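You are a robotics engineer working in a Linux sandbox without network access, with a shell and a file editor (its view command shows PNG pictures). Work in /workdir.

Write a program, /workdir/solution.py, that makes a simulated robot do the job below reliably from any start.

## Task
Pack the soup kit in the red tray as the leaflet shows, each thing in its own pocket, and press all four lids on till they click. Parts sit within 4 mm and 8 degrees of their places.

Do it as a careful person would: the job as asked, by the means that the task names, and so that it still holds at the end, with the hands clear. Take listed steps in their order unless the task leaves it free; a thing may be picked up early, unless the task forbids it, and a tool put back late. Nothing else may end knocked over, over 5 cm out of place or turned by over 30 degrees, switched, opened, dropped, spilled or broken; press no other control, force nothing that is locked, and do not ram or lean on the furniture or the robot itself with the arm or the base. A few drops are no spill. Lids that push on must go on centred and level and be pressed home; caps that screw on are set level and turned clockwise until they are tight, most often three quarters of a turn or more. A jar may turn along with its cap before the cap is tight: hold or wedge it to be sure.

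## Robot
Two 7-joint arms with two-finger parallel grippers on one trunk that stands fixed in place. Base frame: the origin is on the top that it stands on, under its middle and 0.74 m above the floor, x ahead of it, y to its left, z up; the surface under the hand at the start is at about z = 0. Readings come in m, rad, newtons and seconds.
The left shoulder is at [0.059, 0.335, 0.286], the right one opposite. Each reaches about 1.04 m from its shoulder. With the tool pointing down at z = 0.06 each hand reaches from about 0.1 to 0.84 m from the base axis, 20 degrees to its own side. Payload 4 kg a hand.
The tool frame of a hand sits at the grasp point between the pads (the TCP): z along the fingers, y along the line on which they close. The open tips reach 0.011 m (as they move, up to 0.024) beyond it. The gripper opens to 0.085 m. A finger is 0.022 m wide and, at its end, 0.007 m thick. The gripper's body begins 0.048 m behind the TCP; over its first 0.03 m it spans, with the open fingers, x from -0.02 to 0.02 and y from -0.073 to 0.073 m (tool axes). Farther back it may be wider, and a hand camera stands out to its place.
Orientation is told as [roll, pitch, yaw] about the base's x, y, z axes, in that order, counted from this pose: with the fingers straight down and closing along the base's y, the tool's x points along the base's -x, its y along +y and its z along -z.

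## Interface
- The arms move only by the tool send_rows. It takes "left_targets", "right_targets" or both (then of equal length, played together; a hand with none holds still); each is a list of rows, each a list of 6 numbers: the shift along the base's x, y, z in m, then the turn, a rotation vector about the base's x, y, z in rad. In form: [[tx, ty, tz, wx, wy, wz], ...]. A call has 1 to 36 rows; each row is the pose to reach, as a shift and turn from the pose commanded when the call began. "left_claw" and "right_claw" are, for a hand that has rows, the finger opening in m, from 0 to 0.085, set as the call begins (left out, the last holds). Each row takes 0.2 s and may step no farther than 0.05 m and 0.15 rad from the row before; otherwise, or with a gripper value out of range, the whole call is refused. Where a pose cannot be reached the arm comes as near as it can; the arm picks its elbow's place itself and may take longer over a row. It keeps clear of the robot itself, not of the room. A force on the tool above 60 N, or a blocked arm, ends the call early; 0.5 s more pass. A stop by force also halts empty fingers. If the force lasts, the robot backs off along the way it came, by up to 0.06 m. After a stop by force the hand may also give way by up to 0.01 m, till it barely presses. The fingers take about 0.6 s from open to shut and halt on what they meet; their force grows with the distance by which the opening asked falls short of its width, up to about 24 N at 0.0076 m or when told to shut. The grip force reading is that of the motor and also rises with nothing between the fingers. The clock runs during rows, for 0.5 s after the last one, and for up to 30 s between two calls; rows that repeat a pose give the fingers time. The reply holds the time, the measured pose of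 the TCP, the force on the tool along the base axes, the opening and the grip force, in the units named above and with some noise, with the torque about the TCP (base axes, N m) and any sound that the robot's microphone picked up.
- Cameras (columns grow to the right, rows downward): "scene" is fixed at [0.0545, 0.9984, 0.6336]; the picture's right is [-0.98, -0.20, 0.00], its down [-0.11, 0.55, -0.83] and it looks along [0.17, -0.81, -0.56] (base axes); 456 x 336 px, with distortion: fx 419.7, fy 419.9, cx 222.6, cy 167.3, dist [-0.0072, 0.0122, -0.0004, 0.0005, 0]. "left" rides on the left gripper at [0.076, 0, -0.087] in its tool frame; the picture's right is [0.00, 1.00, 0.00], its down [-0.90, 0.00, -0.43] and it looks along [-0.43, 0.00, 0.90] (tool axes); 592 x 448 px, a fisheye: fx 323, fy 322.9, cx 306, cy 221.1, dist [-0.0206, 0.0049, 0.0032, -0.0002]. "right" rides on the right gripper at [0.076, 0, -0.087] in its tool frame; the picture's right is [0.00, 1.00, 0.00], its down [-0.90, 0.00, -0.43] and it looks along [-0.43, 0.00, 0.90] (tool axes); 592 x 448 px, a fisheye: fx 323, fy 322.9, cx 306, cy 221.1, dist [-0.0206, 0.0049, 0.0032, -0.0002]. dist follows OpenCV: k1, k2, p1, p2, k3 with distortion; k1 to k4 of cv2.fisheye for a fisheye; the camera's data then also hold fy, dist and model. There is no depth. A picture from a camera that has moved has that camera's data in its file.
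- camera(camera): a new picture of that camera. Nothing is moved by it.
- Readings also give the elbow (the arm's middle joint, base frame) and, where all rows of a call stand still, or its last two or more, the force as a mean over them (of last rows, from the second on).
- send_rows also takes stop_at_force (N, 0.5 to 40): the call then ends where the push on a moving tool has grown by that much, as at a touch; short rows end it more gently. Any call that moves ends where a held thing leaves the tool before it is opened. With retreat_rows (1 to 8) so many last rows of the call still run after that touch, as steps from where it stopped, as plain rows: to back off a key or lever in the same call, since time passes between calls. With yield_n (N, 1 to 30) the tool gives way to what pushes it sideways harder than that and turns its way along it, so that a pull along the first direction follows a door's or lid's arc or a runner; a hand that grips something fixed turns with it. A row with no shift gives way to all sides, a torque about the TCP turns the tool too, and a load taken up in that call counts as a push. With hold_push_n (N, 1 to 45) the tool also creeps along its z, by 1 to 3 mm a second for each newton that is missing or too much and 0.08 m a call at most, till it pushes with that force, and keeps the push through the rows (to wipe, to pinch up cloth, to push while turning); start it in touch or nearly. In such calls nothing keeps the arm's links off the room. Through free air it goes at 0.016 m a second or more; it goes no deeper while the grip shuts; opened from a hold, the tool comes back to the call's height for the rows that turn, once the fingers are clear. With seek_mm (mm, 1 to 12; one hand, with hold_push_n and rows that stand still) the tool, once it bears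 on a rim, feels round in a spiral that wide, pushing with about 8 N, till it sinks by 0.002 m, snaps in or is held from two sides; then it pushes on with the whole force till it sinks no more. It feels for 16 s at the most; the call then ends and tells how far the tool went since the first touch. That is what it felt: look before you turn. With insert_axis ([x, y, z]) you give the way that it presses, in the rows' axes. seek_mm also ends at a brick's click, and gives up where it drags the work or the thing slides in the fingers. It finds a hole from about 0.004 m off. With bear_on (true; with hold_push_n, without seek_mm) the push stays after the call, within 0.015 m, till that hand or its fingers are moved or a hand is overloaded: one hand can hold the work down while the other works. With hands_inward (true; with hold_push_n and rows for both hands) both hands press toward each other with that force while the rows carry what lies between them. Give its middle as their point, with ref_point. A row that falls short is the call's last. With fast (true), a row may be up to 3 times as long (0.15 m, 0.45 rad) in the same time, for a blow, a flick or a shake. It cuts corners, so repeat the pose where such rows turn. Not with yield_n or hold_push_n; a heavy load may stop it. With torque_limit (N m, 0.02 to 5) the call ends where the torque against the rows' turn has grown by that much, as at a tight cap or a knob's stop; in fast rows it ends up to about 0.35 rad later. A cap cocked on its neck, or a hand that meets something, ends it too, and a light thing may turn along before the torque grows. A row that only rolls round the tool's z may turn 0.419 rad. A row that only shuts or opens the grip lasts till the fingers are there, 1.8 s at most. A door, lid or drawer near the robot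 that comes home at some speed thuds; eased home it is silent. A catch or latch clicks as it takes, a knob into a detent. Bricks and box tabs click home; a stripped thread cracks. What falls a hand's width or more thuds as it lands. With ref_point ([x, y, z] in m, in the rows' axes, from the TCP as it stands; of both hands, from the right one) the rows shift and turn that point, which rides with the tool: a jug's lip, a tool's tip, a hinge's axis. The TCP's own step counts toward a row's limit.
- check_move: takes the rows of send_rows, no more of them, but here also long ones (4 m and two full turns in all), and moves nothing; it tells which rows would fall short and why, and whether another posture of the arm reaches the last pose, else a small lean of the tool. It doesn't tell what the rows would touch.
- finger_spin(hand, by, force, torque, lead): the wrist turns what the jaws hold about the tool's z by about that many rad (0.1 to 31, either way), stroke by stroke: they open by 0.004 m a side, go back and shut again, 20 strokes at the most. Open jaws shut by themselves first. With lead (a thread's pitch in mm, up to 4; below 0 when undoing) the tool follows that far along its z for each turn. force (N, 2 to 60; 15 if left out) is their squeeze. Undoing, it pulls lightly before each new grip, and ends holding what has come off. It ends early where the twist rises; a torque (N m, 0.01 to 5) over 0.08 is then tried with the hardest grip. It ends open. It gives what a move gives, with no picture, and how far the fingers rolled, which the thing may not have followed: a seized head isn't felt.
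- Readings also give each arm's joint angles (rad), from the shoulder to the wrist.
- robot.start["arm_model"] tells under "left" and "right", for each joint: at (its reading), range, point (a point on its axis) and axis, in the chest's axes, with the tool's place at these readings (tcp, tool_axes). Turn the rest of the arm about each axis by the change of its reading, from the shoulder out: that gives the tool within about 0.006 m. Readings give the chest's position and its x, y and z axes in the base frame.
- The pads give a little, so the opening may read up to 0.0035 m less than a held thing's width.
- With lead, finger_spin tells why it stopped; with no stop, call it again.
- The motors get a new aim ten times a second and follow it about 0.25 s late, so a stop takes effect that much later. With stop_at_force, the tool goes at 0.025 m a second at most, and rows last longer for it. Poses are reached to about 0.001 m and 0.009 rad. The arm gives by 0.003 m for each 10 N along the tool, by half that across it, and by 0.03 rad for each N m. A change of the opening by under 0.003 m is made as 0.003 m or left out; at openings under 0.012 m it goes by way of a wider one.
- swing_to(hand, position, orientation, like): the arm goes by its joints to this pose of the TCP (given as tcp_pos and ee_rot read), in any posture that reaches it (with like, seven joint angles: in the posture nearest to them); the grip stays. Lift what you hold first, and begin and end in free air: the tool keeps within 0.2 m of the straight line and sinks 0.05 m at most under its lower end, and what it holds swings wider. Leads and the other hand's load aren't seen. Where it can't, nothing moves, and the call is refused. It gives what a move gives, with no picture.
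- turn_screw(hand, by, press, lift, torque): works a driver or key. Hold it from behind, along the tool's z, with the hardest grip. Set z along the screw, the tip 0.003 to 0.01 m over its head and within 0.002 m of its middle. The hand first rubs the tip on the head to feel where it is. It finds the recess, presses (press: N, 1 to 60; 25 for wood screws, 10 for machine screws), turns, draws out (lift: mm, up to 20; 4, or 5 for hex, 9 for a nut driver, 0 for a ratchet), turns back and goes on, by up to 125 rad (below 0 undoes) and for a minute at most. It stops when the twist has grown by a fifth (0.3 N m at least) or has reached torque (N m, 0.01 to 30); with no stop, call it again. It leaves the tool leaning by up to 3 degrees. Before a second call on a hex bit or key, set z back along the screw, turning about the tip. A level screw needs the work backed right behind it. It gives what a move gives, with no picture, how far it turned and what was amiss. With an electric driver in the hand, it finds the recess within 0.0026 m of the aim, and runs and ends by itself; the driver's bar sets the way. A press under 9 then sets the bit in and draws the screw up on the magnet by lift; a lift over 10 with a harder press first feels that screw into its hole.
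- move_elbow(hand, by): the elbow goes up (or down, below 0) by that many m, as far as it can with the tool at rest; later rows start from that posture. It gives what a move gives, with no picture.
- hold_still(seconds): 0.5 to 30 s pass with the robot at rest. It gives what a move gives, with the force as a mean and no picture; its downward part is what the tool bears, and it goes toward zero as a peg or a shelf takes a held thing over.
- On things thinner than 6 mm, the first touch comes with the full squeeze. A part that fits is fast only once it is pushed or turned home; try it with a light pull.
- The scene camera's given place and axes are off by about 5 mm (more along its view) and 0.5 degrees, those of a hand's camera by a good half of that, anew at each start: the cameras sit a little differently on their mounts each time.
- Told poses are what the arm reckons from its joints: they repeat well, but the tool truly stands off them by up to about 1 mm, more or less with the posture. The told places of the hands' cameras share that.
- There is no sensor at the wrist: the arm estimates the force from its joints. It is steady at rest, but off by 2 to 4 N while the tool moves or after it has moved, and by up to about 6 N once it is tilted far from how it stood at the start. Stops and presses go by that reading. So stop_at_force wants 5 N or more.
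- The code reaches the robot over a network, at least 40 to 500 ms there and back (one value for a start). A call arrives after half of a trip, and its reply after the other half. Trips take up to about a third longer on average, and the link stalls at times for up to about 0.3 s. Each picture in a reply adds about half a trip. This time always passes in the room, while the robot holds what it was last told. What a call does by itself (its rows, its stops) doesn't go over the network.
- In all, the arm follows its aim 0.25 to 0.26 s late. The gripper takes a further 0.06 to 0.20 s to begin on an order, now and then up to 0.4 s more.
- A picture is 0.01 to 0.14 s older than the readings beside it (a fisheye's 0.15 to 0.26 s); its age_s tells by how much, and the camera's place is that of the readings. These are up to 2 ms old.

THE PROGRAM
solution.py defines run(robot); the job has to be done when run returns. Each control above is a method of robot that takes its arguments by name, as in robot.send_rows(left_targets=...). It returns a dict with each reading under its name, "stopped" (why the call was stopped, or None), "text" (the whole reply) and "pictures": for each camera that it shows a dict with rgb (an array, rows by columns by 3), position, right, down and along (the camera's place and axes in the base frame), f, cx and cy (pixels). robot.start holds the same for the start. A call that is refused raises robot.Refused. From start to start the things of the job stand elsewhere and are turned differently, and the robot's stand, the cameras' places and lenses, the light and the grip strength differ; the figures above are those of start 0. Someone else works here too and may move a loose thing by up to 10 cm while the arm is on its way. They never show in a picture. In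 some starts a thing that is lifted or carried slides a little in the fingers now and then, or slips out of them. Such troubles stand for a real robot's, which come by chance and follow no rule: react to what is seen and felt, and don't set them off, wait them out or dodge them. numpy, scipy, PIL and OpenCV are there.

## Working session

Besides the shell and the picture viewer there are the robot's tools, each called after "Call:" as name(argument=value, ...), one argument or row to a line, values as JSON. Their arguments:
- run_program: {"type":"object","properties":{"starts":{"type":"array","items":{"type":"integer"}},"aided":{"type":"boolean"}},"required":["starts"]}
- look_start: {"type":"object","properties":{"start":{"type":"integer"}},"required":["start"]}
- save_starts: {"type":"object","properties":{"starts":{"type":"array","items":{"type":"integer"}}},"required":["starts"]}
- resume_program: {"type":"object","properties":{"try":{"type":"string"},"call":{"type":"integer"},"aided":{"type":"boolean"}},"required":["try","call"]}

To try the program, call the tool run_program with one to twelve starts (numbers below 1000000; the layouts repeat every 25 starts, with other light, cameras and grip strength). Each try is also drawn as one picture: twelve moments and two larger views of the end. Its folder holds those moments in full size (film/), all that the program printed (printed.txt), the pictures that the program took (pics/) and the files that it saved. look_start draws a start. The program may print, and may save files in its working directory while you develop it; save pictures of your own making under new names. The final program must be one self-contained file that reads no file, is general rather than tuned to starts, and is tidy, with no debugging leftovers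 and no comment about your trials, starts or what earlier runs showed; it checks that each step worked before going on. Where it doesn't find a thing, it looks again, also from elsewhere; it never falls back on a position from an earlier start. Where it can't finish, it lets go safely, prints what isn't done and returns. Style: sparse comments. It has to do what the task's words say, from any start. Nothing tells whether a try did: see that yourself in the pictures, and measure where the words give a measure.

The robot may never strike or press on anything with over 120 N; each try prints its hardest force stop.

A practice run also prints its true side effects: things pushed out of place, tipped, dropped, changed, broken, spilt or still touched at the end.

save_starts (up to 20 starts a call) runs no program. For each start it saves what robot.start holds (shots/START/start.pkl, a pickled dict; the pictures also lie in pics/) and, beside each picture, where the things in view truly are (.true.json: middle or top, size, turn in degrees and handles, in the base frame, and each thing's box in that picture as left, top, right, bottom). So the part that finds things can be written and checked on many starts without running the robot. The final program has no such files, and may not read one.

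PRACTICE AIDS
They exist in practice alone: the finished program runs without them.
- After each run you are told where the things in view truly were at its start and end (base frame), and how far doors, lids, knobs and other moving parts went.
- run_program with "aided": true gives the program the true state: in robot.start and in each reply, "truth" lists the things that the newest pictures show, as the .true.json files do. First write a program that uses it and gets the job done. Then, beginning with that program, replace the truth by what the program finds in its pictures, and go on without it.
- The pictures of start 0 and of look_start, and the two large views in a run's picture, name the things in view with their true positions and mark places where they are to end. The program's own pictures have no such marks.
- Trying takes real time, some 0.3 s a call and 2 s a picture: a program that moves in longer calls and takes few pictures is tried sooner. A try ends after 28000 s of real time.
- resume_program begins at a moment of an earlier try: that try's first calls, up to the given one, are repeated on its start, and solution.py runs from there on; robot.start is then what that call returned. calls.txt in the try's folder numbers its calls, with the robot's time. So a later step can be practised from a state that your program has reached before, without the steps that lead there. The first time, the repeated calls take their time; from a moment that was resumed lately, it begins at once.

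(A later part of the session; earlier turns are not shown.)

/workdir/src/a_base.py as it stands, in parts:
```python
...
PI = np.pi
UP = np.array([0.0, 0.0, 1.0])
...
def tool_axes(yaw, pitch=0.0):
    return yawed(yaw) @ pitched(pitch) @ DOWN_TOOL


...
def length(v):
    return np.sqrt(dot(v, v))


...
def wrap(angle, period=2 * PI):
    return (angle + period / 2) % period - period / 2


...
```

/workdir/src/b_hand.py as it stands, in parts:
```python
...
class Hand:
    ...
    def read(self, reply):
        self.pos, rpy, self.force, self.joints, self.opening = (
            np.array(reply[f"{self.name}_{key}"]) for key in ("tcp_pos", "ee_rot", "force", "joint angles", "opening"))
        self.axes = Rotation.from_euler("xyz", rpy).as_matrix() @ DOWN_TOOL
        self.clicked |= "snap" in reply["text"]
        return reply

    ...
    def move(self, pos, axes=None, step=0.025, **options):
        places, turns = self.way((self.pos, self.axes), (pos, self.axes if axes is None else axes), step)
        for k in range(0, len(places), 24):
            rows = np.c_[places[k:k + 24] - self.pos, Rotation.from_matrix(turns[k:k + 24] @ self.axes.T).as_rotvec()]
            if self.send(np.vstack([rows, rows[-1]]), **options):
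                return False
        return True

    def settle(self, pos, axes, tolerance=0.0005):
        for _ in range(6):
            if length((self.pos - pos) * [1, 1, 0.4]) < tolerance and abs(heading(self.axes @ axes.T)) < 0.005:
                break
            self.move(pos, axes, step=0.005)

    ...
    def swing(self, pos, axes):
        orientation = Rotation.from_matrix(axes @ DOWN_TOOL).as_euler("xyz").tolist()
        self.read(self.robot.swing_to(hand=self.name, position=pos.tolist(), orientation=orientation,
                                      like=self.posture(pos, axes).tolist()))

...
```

```bash
cd /workdir; for s in 7 32 6 9 1; do echo "#### $s"; cut -c1-130 runs/031_start$s/log.txt; done
```

```text
#### 7
== fried tofu piece 0 ask 0.028
31.6/0.1 28.0/1.4 28.0/1.1 28.0/1.3 slide [-1.  0. -0.] 0
31.6/0.1! 28.0/1.0 28.0/1.2 28.0/0.9 slide [-1.  1.  2.] 0
32.0/0.2 28.4/0.7 28.4/0.8 28.4/0.9 slide [ 0. -1. -0.] 0
31.2/0.1 26.8/2.1 26.8/2.7 26.8/2.5 slide [-1. -0. -0.] 0
31.6/0.2 28.0/0.4 28.0/0.9 28.0/1.1 slide [0. 1. 0.] 0
== fried tofu piece 1 ask 0.027
30.8/0.0 27.6/1.6 27.6/1.6 27.6/1.3 slide [-1.  0.  0.] 1
30.4/0.0 26.4/2.4 26.4/3.1 26.4/2.9 slide [-1. -0. -0.] 1
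30.0/0.0 28.4/0.2! 28.4/0.0 28.4/0.2 slide [  0.   0. -60.] 0
30.4/0.0 27.6/0.0 27.6/0.0 27.6/0.0 slide [ -1.  -0. -61.] 0
30.4/0.0 27.6/0.0 27.6/0.1 27.6/0.1 slide [ -1.   0. -60.] 0
== dumpling 0 ask 0.028
32.4/1.1 26.4/0.5 26.4/0.1 26.8/0.5 slide [-1.  0. -1.] 90
31.6/0.4 27.6/0.2 27.6/0.0 27.6/0.0 slide [ -2.   0. -60.] 88
31.6/0.1 28.0/0.3 28.0/0.3 27.6/0.1 slide [ -1.   0. -60.] 88
31.6/0.0 28.0/0.7 28.0/0.9 27.6/0.1 slide [ -1.  -0. -60.] 88
31.6/0.1 28.0/0.1 28.0/0.6 27.6/0.0 slide [ -1.  -0. -60.] 88
== dumpling 1 ask 0.027
30.8/0.0 27.6/1.2 27.6/1.3 27.6/0.9 slide [-1. -1. -0.] 0
30.0/0.0 27.6/1.2 27.6/0.6 27.6/1.4 slide [-1.  0.  0.] 0
30.4/0.1 26.4/1.8 26.4/1.9 26.4/2.3 slide [-1.  1. -1.] 0
31.2/0.0 27.6/1.3 27.6/1.5 27.6/1.0 slide [-1.  0. -1.] 1
30.4/0.0 26.4/2.1 26.4/2.5 26.4/2.4 slide [-0. -0. -1.] 0
#### 32
== fried tofu piece 0 ask 0.028
31.4/0.1 27.1/2.0 27.1/1.3 27.1/1.6 slide [ 0. -0. -0.] 1
32.0/0.0 26.7/2.2 26.7/2.0 26.7/1.7 slide [ 0. -1.  0.] 0
31.7/0.2 28.1/1.4 28.1/1.4 28.1/0.6 slide [ 0. -0. -0.] 0
32.0/0.1 26.7/1.9 26.7/2.3 26.7/1.7 slide [ 0. -0.  0.] 0
31.7/0.1 28.1/1.2 28.1/1.2 28.1/1.1 slide [0. 0. 0.] 0
== fried tofu piece 1 ask 0.027
31.4/0.2 26.7/2.1 26.7/2.0 26.7/1.9 slide [1. 0. 0.] 1
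30.4/0.1 26.7/3.2 26.7/2.5 26.4/2.7 slide [-0. -0. -1.] 0
30.4/0.1 26.7/2.4 26.7/2.0 26.7/1.9 slide [-0.  1.  0.] 0
30.4/0.1 26.7/2.9 26.7/2.0 26.7/1.9 slide [-0.  0. -0.] 0
30.7/0.0 27.1/1.9 27.1/1.9 27.1/1.9 slide [ 0.  1. -0.] 0
== dumpling 0 ask 0.028
31.4/0.0 26.7/1.8 26.7/1.7 26.7/1.8 slide [ 0.  0. -0.] 0
31.7/0.1 27.1/2.2 27.1/1.1 26.7/2.2 slide [0. 0. 0.] 0
31.7/0.1 28.1/0.9 28.1/0.9 28.1/1.1 slide [1. 1. 0.] 0
32.0/0.1 28.4/1.4 28.4/0.7 28.4/0.2 slide [-1.  0. -1.] 0
32.0/0.1 28.4/0.6 28.4/1.1 28.4/0.8 slide [ 0.  0. -0.] 0
== dumpling 1 ask 0.027
30.4/0.1 26.7/2.5 26.7/2.0 26.7/1.6 slide [ 0.  0. -0.] 0
30.4/0.1 26.7/1.9 26.7/1.9 26.7/1.8 slide [ 0. -0.  0.] 0
30.4/0.1 28.1/3.4! 27.7/1.1 27.7/1.2 slide [ 0. -1.  0.] 0
30.4/0.0 27.1/2.0 27.1/1.8 27.1/1.4 slide [ 0. -0.  0.] 0
30.7/0.0 27.7/1.1 27.7/1.2 27.1/1.7 slide [-0. -0. -1.] 0
#### 6
== fried tofu piece 0 ask 0.028
31.4/0.0 28.5/0.1! 28.8/0.8 28.8/0.2 slide [ 0. -0.  1.] 0
31.7/0.0 28.5/1.0 28.5/1.2 28.5/1.0 slide [-0. -0. -0.] 0
32.0/0.1 28.5/1.0 28.5/1.0 28.5/0.7 slide [-0. -0. -1.] 0
31.4/0.0 28.8/1.5 28.8/1.4 28.8/1.0 slide [ 0. -1. -1.] 0
31.7/0.1 28.2/1.0 28.2/0.9 28.2/0.8 slide [ 0. -0. -2.] 1
== fried tofu piece 1 ask 0.027
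31.4/0.0 26.9/2.3 26.9/2.1 26.9/2.4 slide [-0. -1. -0.] 0
30.7/0.1 27.5/1.4 27.5/1.7 27.5/1.9 slide [ 0. -1.  0.] 0
30.4/0.1 27.2/0.1! 27.5/0.9 27.5/1.1 slide [-0.  0. -0.] 1
30.4/0.0 27.5/0.1 27.5/0.6 27.5/0.0 slide [  0.  -1. -59.] 0
30.4/0.0 27.5/0.8 27.5/0.2 27.5/0.1 slide [ 0. -0. -0.] 0
== dumpling 0 ask 0.028
31.7/0.1 28.2/0.0! 28.2/0.0 28.2/0.1 slide [ 0. -0. -7.] 1
32.0/0.1 28.2/0.1 28.2/0.0 28.2/0.0 slide [ 0.  1. -7.] 1
32.0/0.2 28.2/0.1 28.2/0.1 28.2/0.4 slide [-0.  1. -8.] 1
31.4/0.0 28.2/0.1 28.2/0.0 28.2/0.7 slide [-1. -0. -8.] 1
32.0/0.1 28.2/0.1 28.2/0.0 28.2/0.1 slide [ 0. -1. -8.] 1
== dumpling 1 ask 0.027
30.1/0.0 26.9/1.9 26.9/1.7 26.9/1.3 slide [ 1. -0.  0.] 0
30.4/0.1 26.9/1.9 26.9/1.7 26.9/1.5 slide [-0. -0.  0.] 0
30.4/0.0 27.2/2.0 27.2/1.6 27.2/1.4 slide [-0. -0.  0.] 0
30.4/0.1 27.5/1.9 27.5/2.1 27.5/1.1 slide [-0. -0. -1.] 0
30.1/0.0 26.9/1.8 26.9/1.7 26.9/1.5 slide [ 0.  1. -1.] 0
#### 9
== fried tofu piece 0 ask 0.028
31.7/0.1 28.1/1.5 28.1/1.7 28.1/0.9 slide [ 0. -1. -0.] 0
32.0/0.0 28.4/1.2 28.4/0.7 28.4/1.1 slide [ 1.  0. -0.] 0
31.4/0.2 28.7/0.1! 28.7/0.0 28.7/0.1 slide [  1.  -0. -60.] 0
31.7/0.1 27.7/0.1 27.7/0.0 27.7/0.1 slide [  2.  -1. -60.] 0
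31.7/0.0 27.7/0.0 27.7/0.0 27.7/0.1 slide [ -1.   0. -59.] 0
== fried tofu piece 1 ask 0.027
30.7/0.1 27.1/1.5 27.1/1.1 27.1/1.5 slide [ 0.  1. -1.] 0
31.4/0.1 27.7/1.9 27.7/2.2 27.7/1.4 slide [ 1. -0. -1.] 0
30.4/0.1 26.7/3.5 26.7/2.2 26.7/2.1 slide [ 1.  1. -0.] 0
30.4/0.0 26.4/2.9 26.4/2.4 26.4/2.2 slide [ 1. -0. -1.] 0
30.4/0.0 26.4/3.5 26.4/2.8 26.4/2.2 slide [ 0. -1. -0.] 0
== dumpling 0 ask 0.028
31.4/0.1 26.7/1.7 26.7/2.3 26.7/1.9 slide [ 1. -0. -1.] 0
31.7/0.0 26.7/1.7 26.7/1.7 26.7/2.0 slide [ 1. -1. -0.] 0
31.7/0.0 26.7/1.7 26.7/2.2 26.7/1.8 slide [-0.  0. -0.] 0
31.4/0.0 26.7/1.9 26.7/2.1 26.7/1.8 slide [ 0.  1. -1.] 0
31.7/0.1 26.7/2.5 26.7/2.0 26.7/1.2 slide [ 1.  0. -0.] 1
== dumpling 1 ask 0.027
30.4/0.2 26.4/2.1 26.4/2.7 26.4/2.0 slide [ 0. -1. -0.] 1
30.7/0.1 27.7/0.7 27.7/1.3 27.7/1.5 slide [ 0. -1.  0.] 0
30.0/0.2 26.4/2.4 26.4/2.1 26.4/2.1 slide [ 0. -0.  1.] 0
30.7/0.1 27.7/1.4 27.7/1.6 27.7/1.1 slide [ 1. -0.  0.] 0
30.0/0.0 27.1/0.0! 27.1/0.1 27.1/0.0 slide [  0.  -0. -60.] 0
#### 1
== fried tofu piece 0 ask 0.028
31.5/0.1 28.3/0.8 28.3/0.9 28.3/1.0 slide [-0. -1. -0.] 0
31.9/0.0 28.9/1.4 28.9/0.7 28.9/1.1 slide [-0. -1. -0.] 0
31.5/0.1 27.6/1.1 27.6/1.4 27.6/1.5 slide [0. 0. 0.] 0
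31.2/0.1 28.3/0.1! 28.9/0.2 28.9/0.6 slide [-0. -1. -1.] 1
31.5/0.2 28.3/0.9 28.3/1.0 28.3/1.4 slide [ 0. -1. -2.] 1
== fried tofu piece 1 ask 0.027
30.0/0.0 27.9/1.2 27.9/1.7 27.9/1.0 slide [0. 0. 1.] 0
30.8/0.1 27.6/1.4 27.6/2.1 27.6/1.4 slide [ 0. -0. -0.] 0
30.4/0.0 27.2/2.5 27.2/2.3 27.2/1.9 slide [ 0.  0. -1.] 0
30.0/0.0 27.6/1.7 27.6/1.9 27.6/1.9 slide [ 1.  0. -1.] 0
30.4/0.1 26.8/2.4 26.8/1.9 26.8/2.7 slide [ 0. -1.  0.] 0
== dumpling 0 ask 0.028
31.5/0.0 27.9/0.6 28.3/0.6 27.9/0.7 slide [ 1. -0.  0.] 0
31.9/0.1 28.3/0.6 28.3/0.8 28.3/0.7 slide [0. 1. 0.] 0
31.2/0.1 29.3/0.2! 28.9/0.0 28.9/0.7 slide [1. 0. 0.] 1
31.5/0.1 28.3/0.6 27.9/0.6 27.9/0.8 slide [-0.  1.  0.] 1
31.9/0.1 28.3/0.7 28.3/0.8 28.3/0.5 slide [ 1. -0.  0.] 0
== dumpling 1 ask 0.027
30.0/0.1 27.6/0.8 27.6/1.2 27.6/1.1 slide [ 0. -0.  1.] 0
30.4/0.0 27.6/0.1! 27.6/0.6 27.6/0.6 slide [0. 0. 0.] 0
30.8/0.0 27.2/0.5 27.2/0.5 27.2/0.1 slide [ 1.  1. -1.] 0
30.8/0.1 27.2/0.3 27.2/0.7 27.2/1.0 slide [ 0. -0. -0.] 0
30.0/0.0 27.6/0.8 27.6/0.3 27.6/0.4 slide [0. 0. 0.] 0
```

```bash
cd /workdir; cat > tmp/g3.py <<'E'
def run(robot):
    hand = Hand(robot, "left")
    L = open("log.txt", "w")
    def still(n, claw=None, dz=0):
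        k = {} if claw is None else dict(left_claw=claw)
        rows = np.zeros((n, 6)); rows[:, 2] = dz * np.arange(1, n + 1) / n
        return hand.read(robot.send_rows(left_targets=rows.tolist(), **k))
    for n, dz in ((1, 0), (2, 0), (3, 0), (5, 0), (1, 0.001), (2, 0.001), (5, 0.001)):
        out = []
        for rep in range(24):
            r0 = still(4, 0.042, -dz)
            r = still(n, 0.028, dz)
            r2 = robot.hold_still(seconds=0.5)
            r3 = still(2)
            out.append("%.1f>%.2fs %.1f %.1f %.1f" % (r0["left_opening"] * 1000, r["t"] - r0["t"], r["left_opening"] * 1000, r2["left_opening"] * 1000, r3["left_opening"] * 1000))
        print("==", n, dz, file=L)
        for k in range(0, 24, 6): print(" | ".join(out[k:k + 6]), file=L, flush=True)
E
cat src/a_base.py src/b_hand.py tmp/g3.py > solution.py; python3 -c "
import solution"
```

```text
(no output)
```

Call:
run_program(
  starts=[9],
)

```text
start 9: the program ran to its end; ended at 840 s after 672 calls; force stops 0; side effects: none; picture: runs/032_start9/film.png
truly, at the start (base frame, m): black soup ball middle [0.262, 0.171, 0.023], turned 116.0 degrees; black soup ball middle [0.162, 0.33, 0.013], turned -155.0 degrees; black soup ball middle [0.23, 0.482, 0.023], turned -78.0 degrees; white fish ball middle [0.311, 0.334, 0.023], turned -89.0 degrees; white fish ball middle [0.312, 0.407, 0.023], turned -78.0 degrees; white fish ball middle [0.134, 0.493, 0.013], turned 24.0 degrees; fried tofu piece middle [0.391, 0.331, 0.022], turned -115.0 degrees; fried tofu piece middle [0.484, 0.516, 0.022], turned 97.0 degrees; dumpling middle [0.49, 0.323, 0.024], turned -74.0 degrees; dumpling middle [0.403, 0.41, 0.024], turned 77.0 degrees; small lime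 middle [0.348, 0.592, 0.013], turned -175.0 degrees; braised quail egg middle [0.574, 0.419, 0.012], turned -97.0 degrees; white seasoning pot middle [0.171, 0.419, 0.013], turned 71.0 degrees; yellow seasoning pot middle [0.213, 0.064, 0.023], turned 125.0 degrees; blue seasoning pot middle [0.183, 0.264, 0.02], turned -49.0 degrees; pot lid middle [0.216, -0.019, 0.015], turned 178.0 degrees
truly, at the end (base frame, m): black soup ball middle [0.262, 0.171, 0.023], turned 116.0 degrees; black soup ball middle [0.162, 0.33, 0.013], turned -155.0 degrees; black soup ball middle [0.23, 0.482, 0.023], turned -78.0 degrees; white fish ball middle [0.311, 0.334, 0.023], turned -89.0 degrees; white fish ball middle [0.312, 0.407, 0.023], turned -78.0 degrees; white fish ball middle [0.134, 0.493, 0.013], turned 24.0 degrees; fried tofu piece middle [0.391, 0.331, 0.022], turned -115.0 degrees; fried tofu piece middle [0.484, 0.516, 0.022], turned 97.0 degrees; dumpling middle [0.49, 0.323, 0.024], turned -74.0 degrees; dumpling middle [0.403, 0.41, 0.024], turned 77.0 degrees; small lime middle [0.348, 0.592, 0.013], turned -175.0 degrees; braised quail egg middle [0.574, 0.419, 0.012], turned -97.0 degrees; white seasoning pot middle [0.171, 0.419, 0.013], turned 71.0 degrees; yellow seasoning pot middle [0.213, 0.064, 0.023], turned 125.0 degrees; blue seasoning pot middle [0.183, 0.264, 0.02], turned -49.0 degrees; pot lid middle [0.216, -0.019, 0.015], turned 178.0 degrees
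```

```bash
cd /workdir; cat runs/032_start9/log.txt
```

```text
== 1 0
42.2>1.10s 28.4 28.4 28.4 | 42.2>1.20s 28.4 28.4 28.4 | 42.2>1.00s 28.4 28.4 28.4 | 42.2>0.90s 28.4 28.4 28.4 | 42.2>0.90s 28.4 28.4 28.4 | 42.2>1.20s 28.4 28.4 28.4
42.2>1.20s 28.4 28.4 28.4 | 42.2>1.00s 28.4 28.4 28.4 | 42.2>0.90s 28.4 28.4 28.4 | 42.2>1.00s 28.4 28.4 28.4 | 42.2>1.00s 28.4 28.4 28.4 | 42.2>1.10s 28.4 28.4 28.4
42.2>1.20s 28.4 28.4 28.4 | 42.2>1.20s 28.4 28.4 28.4 | 42.2>1.00s 28.4 28.4 28.4 | 42.2>1.10s 28.4 28.4 28.4 | 42.2>1.00s 28.4 28.4 28.4 | 42.2>1.00s 28.4 28.4 28.4
42.2>1.00s 28.4 28.4 28.4 | 42.2>0.90s 28.4 28.4 28.4 | 42.2>1.20s 28.4 28.4 28.4 | 42.2>1.30s 28.4 28.4 28.4 | 42.2>1.20s 28.4 28.4 28.4 | 42.2>1.00s 28.4 28.4 28.4
== 2 0
42.2>1.30s 28.4 28.4 28.4 | 42.2>1.20s 28.4 28.4 28.4 | 42.2>1.20s 28.4 28.4 28.4 | 42.2>1.30s 28.4 28.4 28.4 | 42.2>1.30s 28.4 28.4 28.4 | 42.2>1.20s 28.4 28.4 28.4
42.2>1.20s 28.4 28.4 28.4 | 42.2>1.30s 28.4 28.4 28.4 | 42.2>1.30s 28.4 28.4 28.4 | 42.2>1.20s 28.4 28.4 28.4 | 42.2>1.20s 28.4 28.4 28.4 | 42.2>1.10s 28.4 28.4 28.4
42.2>1.30s 28.4 28.4 28.4 | 42.2>1.40s 28.4 28.4 28.4 | 42.2>1.20s 28.4 28.4 28.4 | 42.2>1.30s 28.4 28.4 28.4 | 42.2>1.20s 28.4 28.4 28.4 | 42.2>1.40s 28.4 28.4 28.4
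42.2>1.40s 28.4 28.4 28.4 | 42.2>1.20s 28.4 28.4 28.4 | 42.2>1.10s 28.4 28.4 28.4 | 42.2>1.10s 28.4 28.4 28.4 | 42.2>1.20s 28.4 28.4 28.4 | 42.2>1.20s 28.4 28.4 28.4
== 3 0
42.2>1.50s 28.4 28.4 28.4 | 42.2>1.30s 28.4 28.4 28.4 | 42.2>1.40s 28.4 28.4 28.4 | 42.2>1.30s 28.4 28.4 28.4 | 42.2>1.30s 28.4 28.4 28.4 | 42.2>1.40s 28.4 28.4 28.4
42.2>1.40s 28.4 28.4 28.4 | 42.2>1.50s 28.4 28.4 28.4 | 42.2>1.30s 28.4 28.4 28.4 | 42.2>1.60s 28.4 28.4 28.4 | 42.2>1.40s 28.4 28.4 28.4 | 42.2>1.50s 28.4 28.4 28.4
42.2>1.50s 28.4 28.4 28.4 | 42.2>1.40s 27.7 27.7 27.7 | 42.2>1.40s 27.7 27.7 27.7 | 42.2>1.50s 27.7 27.7 27.7 | 42.2>1.50s 27.7 27.7 27.7 | 42.2>1.40s 27.7 27.7 27.7
42.2>1.30s 27.7 27.7 27.7 | 42.2>1.50s 27.7 27.7 27.7 | 42.2>1.40s 27.7 27.7 27.7 | 42.2>1.40s 28.4 28.4 28.4 | 42.2>1.30s 27.7 27.7 27.7 | 42.2>1.30s 27.7 27.7 27.7
== 5 0
42.2>1.80s 27.7 27.7 27.7 | 42.2>1.70s 27.7 27.7 27.7 | 42.2>1.70s 27.7 27.7 27.7 | 42.2>1.80s 28.4 28.4 28.4 | 42.2>1.80s 28.4 28.4 28.4 | 42.2>1.90s 28.4 28.4 28.4
42.2>1.70s 28.4 28.4 28.4 | 42.2>1.80s 28.4 28.4 28.4 | 42.2>1.80s 28.4 28.4 28.4 | 42.2>1.70s 28.4 28.4 28.4 | 42.2>1.70s 28.4 28.4 28.4 | 42.2>1.80s 28.4 28.4 28.4
42.2>1.80s 27.7 27.7 27.7 | 42.2>1.70s 27.7 27.7 27.7 | 42.2>1.70s 28.4 28.4 28.4 | 42.2>1.80s 27.7 27.7 27.7 | 42.2>1.70s 27.7 27.7 27.7 | 42.2>1.70s 27.7 27.7 27.7
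42.2>1.80s 27.7 27.7 27.7 | 42.2>2.00s 27.7 27.7 27.7 | 42.2>1.90s 27.7 27.7 27.7 | 42.2>1.90s 27.7 27.7 27.7 | 42.2>1.80s 27.7 27.7 27.7 | 42.2>1.80s 27.7 27.7 27.7
== 1 0.001
42.2>1.10s 28.4 28.4 28.4 | 42.2>1.20s 28.4 28.4 28.4 | 42.2>1.00s 28.4 28.4 28.4 | 42.2>1.00s 28.4 28.4 28.4 | 42.2>0.90s 28.4 28.4 28.4 | 42.2>1.00s 28.4 28.4 28.4
42.2>1.40s 28.4 28.4 28.4 | 42.2>1.10s 28.4 28.4 28.4 | 42.2>1.10s 28.4 28.4 28.4 | 42.2>1.00s 28.4 28.4 28.4 | 42.2>1.00s 28.4 28.4 28.4 | 42.2>0.90s 28.4 28.4 28.4
42.2>1.20s 28.4 28.4 28.4 | 42.2>1.00s 28.4 28.4 28.4 | 42.2>1.00s 28.4 28.4 28.4 | 42.2>0.90s 28.4 28.4 28.4 | 42.2>1.20s 28.4 28.4 28.4 | 42.2>1.00s 28.4 28.4 28.4
42.2>1.00s 28.4 28.4 28.4 | 42.2>0.90s 28.4 28.4 28.4 | 42.2>1.20s 28.4 28.4 28.4 | 42.2>1.00s 28.4 28.4 28.4 | 42.2>1.10s 28.4 28.4 28.4 | 42.2>0.90s 28.4 28.4 28.4
== 2 0.001
42.2>1.20s 28.4 28.4 28.4 | 42.2>1.20s 28.4 28.4 28.4 | 42.2>1.10s 28.4 28.4 28.4 | 42.2>1.20s 28.4 28.4 28.4 | 42.2>1.20s 28.4 28.4 28.4 | 42.2>1.10s 28.4 28.4 28.4
42.2>1.10s 28.4 28.4 28.4 | 42.2>1.20s 28.4 28.4 28.4 | 42.2>1.20s 28.4 28.4 28.4 | 42.2>1.40s 28.4 28.4 28.4 | 42.2>1.10s 28.4 28.4 28.4 | 42.2>1.40s 28.4 28.4 28.4
42.2>1.20s 28.4 28.4 28.4 | 42.2>1.10s 28.4 28.4 28.4 | 42.2>1.30s 28.4 28.4 28.4 | 42.2>1.40s 28.4 28.4 28.4 | 42.2>1.20s 28.4 28.4 28.4 | 42.2>1.30s 28.4 28.4 28.4
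42.2>1.20s 28.4 28.4 28.4 | 42.2>1.20s 28.4 28.4 28.4 | 42.2>1.40s 28.4 28.4 28.4 | 42.2>1.10s 28.4 28.4 28.4 | 42.2>1.20s 28.4 28.4 28.4 | 42.2>1.20s 28.4 28.4 28.4
== 5 0.001
42.2>1.70s 28.4 28.4 28.4 | 42.2>1.70s 28.4 28.4 28.4 | 42.2>1.80s 28.4 28.4 28.4 | 42.2>1.80s 28.4 28.4 28.4 | 42.2>1.70s 28.4 28.4 28.4 | 42.2>1.80s 28.4 28.4 28.4
42.2>1.80s 28.4 28.4 28.4 | 42.2>1.90s 28.4 28.4 28.4 | 42.2>1.70s 28.4 28.4 28.4 | 42.2>1.80s 28.4 28.4 28.4 | 42.2>1.80s 28.4 28.4 28.4 | 42.2>1.70s 28.4 28.4 28.4
42.2>1.90s 28.4 28.4 28.4 | 42.2>1.80s 28.4 28.4 28.4 | 42.2>1.80s 28.4 28.4 28.4 | 42.2>1.70s 28.4 28.4 28.4 | 42.2>1.70s 28.4 28.4 28.4 | 42.2>1.80s 28.4 28.4 28.4
42.2>1.80s 28.4 28.4 28.4 | 42.2>1.90s 28.4 28.4 28.4 | 42.2>1.80s 28.4 28.4 28.4 | 42.2>1.80s 28.4 28.4 28.4 | 42.2>1.70s 28.4 28.4 28.4 | 42.2>1.90s 28.4 28.4 28.4
```

```bash
cd /workdir; cat > tmp/g4.py <<'E'
def run(robot):
    hand = Hand(robot, "left")
    L = open("log.txt", "w")
    hand.swing(np.array([0.33, 0.40, 0.30]), tool_axes(-PI / 2))
    def still(n, claw=None, dz=0):
        k = {} if claw is None else dict(left_claw=claw)
        rows = np.zeros((n, 6)); rows[:, 2] = dz * np.arange(1, n + 1) / n
        return hand.read(robot.send_rows(left_targets=rows.tolist(), **k))
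    f = lambda q: "%.1f/%.1f%s" % (q["left_opening"] * 1000, q["left_finger_force"], "!" if q["stopped"] else "")
    r = robot.check_move(left_targets=[[0] * 6]); print(list(r), r["text"], file=L)
    for n, j, ask in (("white fish ball", 0, 0.026), ("dumpling", 0, 0.0275), ("fried tofu piece", 0, 0.0275)):
        hand.move(np.r_[hand.pos[:2], 0.10]); still(4, 0.042)
        for _ in range(2):
            o = [t for t in still(1)["truth"] if t["name"] == n] or [t for t in robot.camera(camera="scene")["truth"] if t["name"] == n]
            o = o[j]; c = np.array(o["centre"])
            ax = tool_axes(wrap(np.radians(o["yaw"]) + PI / 2, PI / 2) - PI / 2)
            hand.move(np.r_[c[:2], 0.10], ax)
        pos = c + UP * (0.022 if "tofu" in n else 0.019)
        hand.move(pos + UP * 0.01, ax); hand.settle(pos, ax)
        for rows, dz in ((1, 0), (2, 0.0005), (8, 0.0005), (5, 0)):
            print("==", n, rows, dz, file=L)
            for rep in range(5):
                r0 = still(3, 0.036, -dz)
                r = still(rows, ask, dz)
                seq = [robot.hold_still(seconds=0.5) for _ in range(4)]
                print(f(r0), "%.1fs" % (r["t"] - r0["t"]), f(r), " ".join(map(f, seq)), f(still(5)), file=L, flush=True)
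        still(5, 0.042)
    hand.move(np.r_[hand.pos[:2], 0.10])
E
cat src/a_base.py src/b_hand.py tmp/g4.py > solution.py; python3 -c "
import solution"
```

```text
(no output)
```

Call:
run_program(
  starts=[9,6],
  aided=true,
)

```text
start 9: the program ran to its end; ended at 573 s after 455 calls; force stops 0; side effects: none; picture: runs/033_start9/film.png
truly, at the start (base frame, m): black soup ball middle [0.262, 0.171, 0.023], turned 116.0 degrees; black soup ball middle [0.162, 0.33, 0.013], turned -155.0 degrees; black soup ball middle [0.23, 0.482, 0.023], turned -78.0 degrees; white fish ball middle [0.311, 0.334, 0.023], turned -89.0 degrees; white fish ball middle [0.312, 0.407, 0.023], turned -78.0 degrees; white fish ball middle [0.134, 0.493, 0.013], turned 24.0 degrees; fried tofu piece middle [0.391, 0.331, 0.022], turned -115.0 degrees; fried tofu piece middle [0.484, 0.516, 0.022], turned 97.0 degrees; dumpling middle [0.49, 0.323, 0.024], turned -74.0 degrees; dumpling middle [0.403, 0.41, 0.024], turned 77.0 degrees; small lime middle [0.348, 0.592, 0.013], turned -175.0 degrees; braised quail egg middle [0.574, 0.419, 0.012], turned -97.0 degrees; white seasoning pot middle [0.171, 0.419, 0.013], turned 71.0 degrees; yellow seasoning pot middle [0.213, 0.064, 0.023], turned 125.0 degrees; blue seasoning pot middle [0.183, 0.264, 0.02], turned -49.0 degrees; pot lid middle [0.216, -0.019, 0.015], turned 178.0 degrees
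truly, at the end (base frame, m): black soup ball middle [0.262, 0.171, 0.023], turned 116.0 degrees; black soup ball middle [0.162, 0.33, 0.013], turned -155.0 degrees; black soup ball middle [0.23, 0.482, 0.023], turned -78.0 degrees; white fish ball middle [0.312, 0.335, 0.023], turned -81.0 degrees; white fish ball middle [0.312, 0.407, 0.023], turned -78.0 degrees; white fish ball middle [0.134, 0.493, 0.013], turned 24.0 degrees; fried tofu piece middle [0.391, 0.33, 0.022], turned -115.0 degrees; fried tofu piece middle [0.484, 0.516, 0.022], turned 97.0 degrees; dumpling middle [0.491, 0.323, 0.024], turned -74.0 degrees; dumpling middle [0.403, 0.41, 0.024], turned 77.0 degrees; small lime middle [0.348, 0.592, 0.013], turned -175.0 degrees; braised quail egg middle [0.574, 0.419, 0.012], turned -97.0 degrees; white seasoning pot middle [0.171, 0.419, 0.013], turned 71.0 degrees; yellow seasoning pot middle [0.213, 0.064, 0.023], turned 125.0 degrees; blue seasoning pot middle [0.18, 0.264, 0.019], turned -46.0 degrees; pot lid middle [0.216, -0.019, 0.015], turned 178.0 degrees

start 6: the program ran to its end; ended at 718 s after 452 calls; force stops 0; side effects: none; picture: runs/033_start6/film.png
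truly, at the start (base frame, m): black soup ball middle [0.252, 0.386, 0.023], turned 146.0 degrees; black soup ball middle [0.152, 0.345, 0.013], turned 57.0 degrees; black soup ball middle [0.23, 0.482, 0.023], turned -78.0 degrees; white fish ball middle [0.311, 0.334, 0.023], turned -89.0 degrees; white fish ball middle [0.312, 0.407, 0.023], turned -78.0 degrees; white fish ball middle [0.31, 0.479, 0.023], turned -83.0 degrees; fried tofu piece middle [0.391, 0.331, 0.022], turned -115.0 degrees; fried tofu piece middle [0.418, 0.486, 0.022], turned -111.0 degrees; dumpling middle [0.473, 0.33, 0.024], turned -91.0 degrees; dumpling middle [0.419, 0.396, 0.024], turned 16.0 degrees; small lime middle [0.375, 0.54, 0.013], turned 75.0 degrees; braised quail egg middle [0.561, 0.527, 0.012], turned -168.0 degrees; white seasoning pot middle [0.167, 0.421, 0.013], turned -54.0 degrees; yellow seasoning pot middle [0.172, 0.165, 0.013], turned 88.0 degrees; blue seasoning pot middle [0.232, 0.322, 0.023], turned -106.0 degrees; pot lid middle [0.178, -0.025, 0.011], turned 116.0 degrees
truly, at the end (base frame, m): black soup ball middle [0.252, 0.386, 0.023], turned 146.0 degrees; black soup ball middle [0.152, 0.345, 0.013], turned 57.0 degrees; black soup ball middle [0.23, 0.482, 0.023], turned -78.0 degrees; white fish ball middle [0.31, 0.335, 0.023], turned -82.0 degrees; white fish ball middle [0.312, 0.407, 0.023], turned -78.0 degrees; white fish ball middle [0.31, 0.479, 0.023], turned -83.0 degrees; fried tofu piece middle [0.391, 0.331, 0.022], turned -115.0 degrees; fried tofu piece middle [0.418, 0.486, 0.022], turned -111.0 degrees; dumpling middle [0.473, 0.33, 0.024], turned -91.0 degrees; dumpling middle [0.419, 0.396, 0.024], turned 15.0 degrees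; small lime middle [0.375, 0.54, 0.013], turned 75.0 degrees; braised quail egg middle [0.561, 0.527, 0.012], turned -168.0 degrees; white seasoning pot middle [0.167, 0.421, 0.013], turned -54.0 degrees; yellow seasoning pot middle [0.172, 0.165, 0.013], turned 88.0 degrees; blue seasoning pot middle [0.232, 0.322, 0.023], turned -106.0 degrees; pot lid middle [0.177, -0.025, 0.01], turned 115.0 degrees
```

```bash
cd /workdir; cat runs/033_start9/log.txt; tail -n +2 runs/033_start6/log.txt
```

```text
['stopped', 'text', 'every row is in reach', 'truth', 'pictures'] every row is in reach
== white fish ball 1 0
35.6/0.0 0.9s 27.1/4.1 27.1/4.3 27.1/4.2 27.1/3.9 27.1/3.8 27.1/3.8
37.0/0.0 1.0s 27.7/4.5 27.7/4.5 27.1/4.3 27.1/3.6 27.1/4.5 27.1/3.8
36.3/0.0 1.0s 27.1/4.1 27.1/4.3 27.1/3.8 27.1/4.0 27.1/4.6 27.1/3.9
36.3/0.1 1.0s 26.4/36.6 27.1/2.9 27.1/3.3 27.1/3.2 27.1/3.2 27.1/3.7!
35.6/0.1 0.9s 27.1/4.3 27.1/3.6 27.1/3.5 27.1/3.7 27.1/3.7 27.1/3.7
== white fish ball 2 0.0005
36.3/0.1 1.8s 27.1/2.9! 27.1/3.0 27.1/3.2 27.1/2.8 27.1/3.5 27.1/3.4
36.3/0.1 1.2s 27.1/3.7 27.1/3.0 27.1/3.6 27.1/3.8 27.1/3.4 27.1/3.8
36.3/0.0 1.7s 27.1/2.6! 27.1/1.8 27.1/2.9 27.1/2.5 27.1/2.4 27.1/2.8
35.6/0.0 1.1s 27.1/4.0 27.1/3.5 27.1/3.8 27.1/3.8 27.1/3.4 27.1/3.4
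36.3/0.1 1.7s 27.1/2.1! 27.1/2.6 27.1/2.7 27.1/2.6 27.1/2.5 27.1/2.4
== white fish ball 8 0.0005
36.3/0.1 1.5s 27.1/3.1! 27.1/1.9 27.1/2.9 27.1/2.0 27.1/2.5 27.1/2.2
36.3/0.0 2.5s 27.1/1.5 27.1/0.9 27.1/0.9 27.1/1.1 27.1/1.3 27.1/1.3
35.6/0.1 2.3s 26.7/2.0 26.7/1.8 26.7/2.2 26.7/2.0 26.7/2.7 26.7/2.1
36.3/0.0 2.5s 26.7/1.4 26.7/0.9 26.7/1.1 26.7/0.6 26.7/0.8 26.7/1.4
36.3/0.0 2.3s 26.7/1.0 26.7/0.4 26.7/0.6 26.7/0.8 26.7/0.6 26.7/0.6
== white fish ball 5 0
36.3/0.0 1.7s 26.7/2.2 26.7/2.3 26.7/1.7 26.7/2.4 26.7/2.2 26.7/2.1
36.0/0.1 1.7s 26.7/0.8 26.7/0.9 26.7/0.8 26.7/1.2 26.7/1.0 26.7/0.9
36.3/0.0 1.7s 26.7/0.8 26.7/0.6 26.7/0.8 26.7/0.3 26.7/1.0 26.7/0.9
36.3/0.0 1.7s 26.7/0.2 26.7/0.3 26.7/0.0 26.7/0.1 26.7/0.4 26.7/0.4
36.3/0.0 1.7s 26.4/1.8 26.4/2.9 26.4/1.6 26.4/2.1 26.4/2.3 26.4/1.9
== dumpling 1 0
36.0/0.1 0.9s 26.4/2.2 26.7/1.8 26.7/2.3 26.7/1.9 26.7/1.5 26.7/1.7
36.0/0.0 0.9s 27.7/1.2 27.7/0.4 27.7/0.9 27.7/1.4 27.7/1.2 27.7/0.8
36.3/0.0 1.2s 28.1/0.6 28.1/0.8 28.1/0.7 28.1/1.0 28.1/1.0 28.1/0.5
35.6/0.1 1.1s 26.7/2.1 26.7/1.9 26.7/1.9 26.7/2.1 26.7/1.9 26.7/2.1
36.0/0.0 1.0s 27.7/0.7 27.7/0.7 27.7/1.9 27.7/1.4 27.7/1.4 27.7/1.1
== dumpling 2 0.0005
36.3/0.0 1.2s 28.1/0.7 28.1/1.1 28.1/0.9 28.1/1.3 28.1/1.1 28.1/0.1
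35.6/0.1 1.4s 26.7/2.2 26.7/1.6 26.7/2.2 26.7/2.0 26.7/2.2 26.7/1.7
36.3/0.1 1.2s 27.7/1.5 27.7/0.9 27.7/0.7 27.7/0.8 27.7/1.4 27.7/1.3
36.3/0.1 1.2s 28.1/0.9 28.1/0.9 28.1/0.5 28.1/0.8 28.1/0.7 28.1/0.7
35.6/0.0 1.2s 26.7/1.5 26.7/1.9 26.7/2.0 26.7/1.4 26.7/2.1 26.7/2.0
== dumpling 8 0.0005
36.3/0.1 2.4s 27.7/1.3 27.7/1.4 27.7/0.6 27.7/0.4 27.7/0.8 27.7/1.4
36.3/0.0 2.4s 28.1/0.9 28.1/0.9 28.1/1.5 28.1/0.9 28.1/0.7 28.1/1.1
35.6/0.1 2.6s 26.4/2.4 26.4/2.0 26.4/2.4 26.4/2.1 26.4/2.5 26.4/1.8
36.0/0.0 2.4s 27.7/0.7 27.7/1.1 27.7/1.4 27.7/0.9 27.7/1.0 27.7/1.0
36.3/0.1 2.4s 28.1/0.8 28.1/1.2 28.1/1.0 28.1/0.7 28.1/1.6 28.1/1.4
== dumpling 5 0
37.0/0.1 1.8s 28.1/0.9 28.1/0.6 28.1/0.8 28.1/1.5 28.1/1.1 28.1/0.9
36.0/0.1 2.0s 26.7/1.7 26.7/2.6 26.7/2.4 26.7/1.7 26.7/1.8 26.7/1.9
36.3/0.0 1.8s 27.7/0.9 27.7/1.6 28.1/0.8 27.7/1.0 27.7/0.3 27.7/0.5
36.3/0.1 1.8s 28.1/0.7 28.1/0.6 28.1/0.6 28.1/0.7 28.1/0.8 28.1/0.5
35.6/0.1 1.8s 26.7/1.7 26.7/2.1 26.7/1.9 26.7/1.6 26.7/2.7 26.7/2.5
== fried tofu piece 1 0
36.0/0.1 1.0s 27.7/1.4 27.7/1.4 27.7/1.5 27.7/1.6 27.7/1.5 27.7/1.7
36.3/0.1 1.0s 28.1/0.9 28.1/0.7 28.1/1.0 28.1/1.2 28.1/1.1 28.1/1.3
35.6/0.1 1.0s 26.7/2.2 26.7/2.3 26.7/2.6 26.7/2.4 26.7/2.2 26.7/2.8
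35.6/0.0 1.0s 26.7/2.5 26.7/2.6 26.7/2.4 26.7/2.8 26.7/1.6 26.7/1.8
35.6/0.1 1.0s 26.7/2.4 26.7/1.8 26.7/2.4 26.7/2.0 26.7/2.3 26.7/1.9
== fried tofu piece 2 0.0005
36.3/0.1 1.1s 28.1/1.3 28.1/1.1 28.1/1.0 28.1/1.5 28.1/1.1 28.1/1.3
36.0/0.1 1.2s 27.1/1.4 27.1/1.6 27.1/1.8 27.1/2.2 27.1/2.4 27.1/2.1
36.0/0.0 1.2s 26.7/1.9 26.7/2.7 26.7/2.0 26.7/2.3 26.7/2.4 26.7/1.9
36.3/0.2 1.1s 28.1/1.0 28.1/1.2 28.1/0.7 28.1/1.3 28.1/1.1 28.1/1.0
35.6/0.0 1.1s 26.4/2.5 26.4/2.7 26.4/2.7 26.4/2.5 26.4/2.3 26.4/2.9
== fried tofu piece 8 0.0005
36.3/0.1 2.3s 27.7/1.5 27.7/1.8 27.7/1.3 27.7/0.8 27.7/1.2 27.7/1.2
37.0/0.2 2.3s 28.1/1.2 28.1/1.3 28.1/1.1 28.1/0.9 28.1/1.3 28.1/1.5
36.0/0.1 2.5s 26.7/2.1 26.7/2.1 26.7/2.0 26.7/1.8 26.7/2.3 26.7/2.2
35.6/0.0 2.5s 27.1/2.1 27.1/1.4 27.1/1.9 27.1/1.3 27.1/2.0 27.1/2.5
36.0/0.1 2.5s 26.7/2.3 26.7/2.1 26.7/2.1 26.7/1.6 26.7/1.6 26.7/2.0
== fried tofu piece 5 0
35.6/0.1 1.7s 26.4/2.6 26.4/2.8 26.4/2.6 26.4/2.5 26.4/2.8 26.4/3.0
36.3/0.0 1.7s 27.7/1.2 27.7/1.1 27.7/2.0 27.7/1.2 27.7/0.8 27.7/1.2
35.6/0.1 1.9s 26.7/2.3 26.7/2.1 26.7/1.9 26.7/2.4 26.7/1.9 26.7/2.0
35.6/0.1 1.9s 26.7/2.7 26.7/1.9 26.7/1.9 26.7/2.8 26.7/2.0 26.7/2.1
37.0/0.1 1.8s 28.1/0.7 28.1/1.3 28.1/1.3 28.1/1.3 28.1/1.3 28.1/1.8
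== white fish ball 1 0
35.8/0.0 2.0s 35.5/0.1 27.5/3.4 27.5/3.3 27.5/3.2 27.5/3.5 27.5/2.9
35.8/0.0 1.3s 27.5/3.3 27.5/2.9 27.5/2.3 27.5/2.8 27.5/3.0 27.5/2.9
35.8/0.1 1.3s 27.5/2.5 27.5/2.5 27.5/2.2 27.5/1.9 27.5/2.3 27.5/2.6
35.8/0.1 1.3s 27.5/2.6 27.5/2.3 27.5/2.1 27.5/2.6 27.5/2.5 27.5/2.2
35.8/0.1 1.3s 27.2/1.6 27.2/1.8 27.2/2.5 27.2/2.8 27.2/2.0 27.2/2.3
== white fish ball 2 0.0005
35.8/0.0 1.7s 27.2/2.3 27.2/2.7 27.2/1.8 27.2/2.4 27.2/2.3 27.2/2.0
35.8/0.0 1.6s 27.2/2.2 27.2/2.2 27.2/2.0 27.2/1.9 27.2/2.5 27.2/2.6
35.5/0.0 1.5s 27.2/3.1 27.2/2.4 27.2/2.9 27.2/2.3 27.2/3.1 27.2/2.9
35.5/0.2 1.4s 27.2/2.8 27.2/2.4 27.2/2.7 27.2/2.9 27.2/2.3 27.2/2.7
35.5/0.0 1.5s 27.2/2.8 27.2/2.6 27.2/2.5 27.2/3.1 27.2/2.3 27.2/3.3
== white fish ball 8 0.0005
35.5/0.1 2.7s 27.2/2.8 27.2/2.1 27.2/2.6 27.2/2.5 27.2/2.9 27.2/2.5
35.5/0.0 2.6s 26.9/2.4 26.9/1.9 26.9/2.4 26.9/1.8 26.9/2.2 26.9/1.6
36.5/0.0 2.8s 27.2/0.6 27.2/1.1 27.2/0.7 27.2/1.0 27.2/1.0 27.2/1.3
35.8/0.0 2.7s 26.9/1.2 26.9/2.1 26.9/1.9 26.9/1.9 26.9/1.9 26.9/2.6
36.5/0.1 2.7s 26.9/2.4 26.9/1.8 26.9/1.8 26.9/2.3 26.9/2.4 26.9/2.2
== white fish ball 5 0
36.5/0.0 2.1s 27.2/1.2 27.2/1.0 27.2/0.7 27.2/1.3 27.2/0.1 27.2/1.4
35.5/0.0 2.1s 26.9/1.8 26.9/2.0 26.9/2.0 26.9/1.7 26.9/1.9 26.9/1.9
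36.5/0.0 2.0s 26.9/0.6 26.9/0.8 26.9/0.5 26.9/0.6 26.9/0.5 26.9/0.6
35.5/0.0 2.1s 26.9/1.7 26.9/1.7 26.9/1.4 26.9/1.1 26.9/1.4 26.9/1.5
36.5/0.1 2.1s 26.9/0.8 26.9/0.6 26.9/0.9 26.9/0.8 26.9/0.4 26.9/0.4
== dumpling 1 0
36.5/0.0 1.3s 23.7/13.1 28.2/0.1 28.2/0.0 28.2/0.1 28.2/0.1 28.2/0.0!
35.8/0.1 1.5s 28.2/0.1 28.2/0.2 28.2/0.0 28.2/0.1 28.2/0.1 28.2/0.1
35.8/0.1 1.3s 28.2/0.1 28.2/0.1 28.2/0.1 28.2/0.0 28.2/0.0 28.2/0.1
35.8/0.1 1.3s 28.2/0.1 28.2/0.1 28.2/0.1 28.2/0.0 28.2/0.0 28.2/0.1
35.8/0.0 1.3s 28.2/0.0 28.2/0.1 28.2/0.1 28.2/0.2 28.2/0.0 28.2/0.0
== dumpling 2 0.0005
35.8/0.0 1.5s 28.2/0.0 28.2/0.1 28.2/0.1 28.2/0.2 28.2/0.0 28.2/0.0
35.8/0.0 1.5s 28.2/0.0 28.2/0.0 28.2/0.0 28.2/0.1 28.2/0.1 28.2/0.1
35.8/0.0 1.5s 28.2/0.2 28.2/0.1 28.2/0.2 28.2/0.1 28.2/0.0 28.2/0.0
35.8/0.0 1.5s 28.2/0.1 28.2/0.1 28.2/0.0 28.2/0.1 28.2/0.0 28.2/0.0
35.8/0.0 1.5s 28.2/0.1 28.2/0.0 28.2/0.1 28.2/0.1 28.2/0.1 28.2/0.1
== dumpling 8 0.0005
35.8/0.0 2.7s 28.2/0.0 28.2/0.0 28.2/0.1 28.2/0.0 28.2/0.0 28.2/0.0
35.8/0.1 2.7s 28.2/0.1 28.2/0.1 28.2/0.1 28.2/0.1 28.2/0.1 28.2/0.1
35.8/0.1 2.7s 28.2/0.1 28.2/0.0 28.2/0.0 28.2/0.1 28.2/0.0 28.2/0.1
35.8/0.1 2.8s 28.2/0.1 28.2/0.0 28.2/0.0 28.2/0.1 28.2/0.0 28.2/0.0
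35.8/0.1 2.7s 28.2/0.0 28.2/0.2 28.2/0.1 28.2/0.1 28.2/0.0 28.2/0.0
== dumpling 5 0
35.8/0.1 2.0s 28.2/0.1 28.2/0.0 28.2/0.0 28.2/0.1 28.2/0.1 28.2/0.1
35.8/0.1 2.1s 28.2/0.1 28.2/0.0 28.2/0.1 28.2/0.1 28.2/0.2 28.2/0.0
35.8/0.1 2.1s 28.2/0.0 28.2/0.1 28.2/0.2 28.2/0.1 28.2/0.1 28.2/0.1
35.8/0.1 2.1s 28.2/0.0 28.2/0.1 28.2/0.0 28.2/0.1 28.2/0.1 28.2/0.0
35.8/0.1 2.2s 28.2/0.0 28.2/0.1 28.2/0.0 28.2/0.1 28.2/0.0 28.2/0.0
== fried tofu piece 1 0
35.8/0.1 1.4s 27.2/1.7 27.2/1.4 27.2/1.7 27.2/1.5 27.2/2.0 27.2/1.7
35.8/0.1 1.3s 28.2/1.8 28.2/1.1 28.2/1.2 28.2/0.7 28.2/1.3 28.2/1.5
35.5/0.1 1.9s 27.5/0.1! 28.5/1.0 28.5/1.0 28.5/0.9 28.5/0.9 28.5/1.0
35.8/0.1 1.3s 27.5/1.0 27.5/0.9 27.5/0.9 27.5/1.2 27.5/1.3 27.5/0.9
36.5/0.0 1.3s 28.2/1.2 28.2/1.0 28.2/0.9 28.2/0.8 28.2/1.2 28.2/1.0
== fried tofu piece 2 0.0005
35.8/0.1 1.5s 28.5/1.0 28.5/0.5 28.5/0.8 28.5/0.8 28.5/0.7 28.5/1.1
36.5/0.0 1.6s 27.5/0.8 28.2/0.9 28.2/1.4 28.2/1.0 28.2/1.0 28.2/1.4
35.5/0.1 1.4s 28.5/1.7 28.5/0.8 28.5/0.9 28.5/0.5 28.5/0.7 28.5/1.5
35.8/0.1 1.5s 27.5/1.0 27.5/1.4 27.5/1.1 28.2/1.6 27.5/1.2 27.5/1.3
36.5/0.1 1.5s 28.2/1.7 28.2/0.9 28.2/0.3 28.2/0.8 28.2/1.2 28.2/0.6
== fried tofu piece 8 0.0005
35.8/0.1 3.0s 28.5/0.7 28.5/1.3 28.5/0.8 28.5/1.0 28.5/1.0 28.5/1.0
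36.5/0.0 2.7s 28.2/1.1 28.2/0.5 28.2/1.1 28.2/0.6 28.2/1.6 28.2/1.0
35.8/0.1 2.7s 28.5/0.7 28.5/0.7 28.5/1.1 28.5/1.4 28.5/0.6 28.5/0.9
36.5/0.0 2.6s 27.5/0.7 27.5/1.1 27.5/1.0 27.5/1.6 27.5/0.7 27.5/1.2
35.5/0.0 2.7s 28.2/1.6 28.2/1.3 28.2/1.4 28.2/0.5 28.2/1.2 28.2/0.6
== fried tofu piece 5 0
35.8/0.1 2.1s 28.5/0.7 28.5/0.5 28.5/1.0 28.5/0.7 28.5/0.7 28.5/0.6
36.5/0.1 2.0s 27.5/0.5 28.2/0.6 28.2/0.9 28.2/0.6 28.2/1.0 28.2/1.1
35.8/0.2 2.3s 28.5/1.2 28.5/0.7 28.5/1.2 28.5/1.0 28.5/0.9 28.5/1.2
36.5/0.0 2.1s 27.5/0.8 27.5/1.0 27.5/0.9 27.5/1.1 27.5/0.8 27.5/1.2
35.5/0.0 2.1s 28.2/0.8 28.2/1.5 28.2/0.8 28.2/1.4 28.2/0.7 28.2/0.5
```

```bash
cd /workdir; cat > tmp/g5.py <<'E'
def run(robot):
    hand = Hand(robot, "left")
    L = open("log.txt", "w")
    hand.swing(np.array([0.33, 0.40, 0.30]), tool_axes(-PI / 2))
    def still(n, claw=None, dz=0, **k):
        if claw is not None: k["left_claw"] = claw
        rows = np.zeros((n, 6)); rows[:, 2] = dz * np.arange(1, n + 1) / n
        return hand.read(robot.send_rows(left_targets=rows.tolist(), **k))
    f = lambda q: "%.1f/%.0f%s" % (q["left_opening"] * 1000, q["left_finger_force"], "!" + q["stopped"][15] if q["stopped"] else "")
    n = "white fish ball"
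    hand.move(np.r_[hand.pos[:2], 0.10]); still(4, 0.042)
    for _ in range(2):
        o = min([t for t in robot.camera(camera="scene")["truth"] if t["name"] == n], key=lambda t: length(np.array(t["centre"]) - [0.31, 0.33, 0]))
        c = np.array(o["centre"]); ax = tool_axes(-PI / 2)
        hand.move(np.r_[c[:2], 0.10], ax)
    pos = c + UP * 0.019
    hand.move(pos + UP * 0.01, ax); hand.settle(pos, ax)
    still(6, 0.0); print(f(still(3)), file=L)
    for name, a, b, rows, dz in (("A", 0.0335, 0.030, 7, 0), ("B", 0.039, 0.030, 7, 0), ("C", 0.0305, 0.027, 7, 0), ("D", 0.0305, 0.027, 1, 0), ("E", 0.0335, 0.030, 1, 0)):
        out = []
        hand.settle(pos, ax)
        for rep in range(50):
            r0 = still(5, a, -dz)
            r = still(rows, b, dz)
            out.append("%s>%s(%d)" % (f(r0), f(r), round(10 * (r["t"] - r0["t"]))))
        print("==", name, a, b, rows, dz, "flags", sum("!" in o for o in out), file=L)
        print(" ".join(out), file=L, flush=True)
    still(5, 0.042)
    hand.move(np.r_[hand.pos[:2], 0.10])
E
cat src/a_base.py src/b_hand.py tmp/g5.py > solution.py; python3 -c "
import solution"
```

```text
(no output)
```

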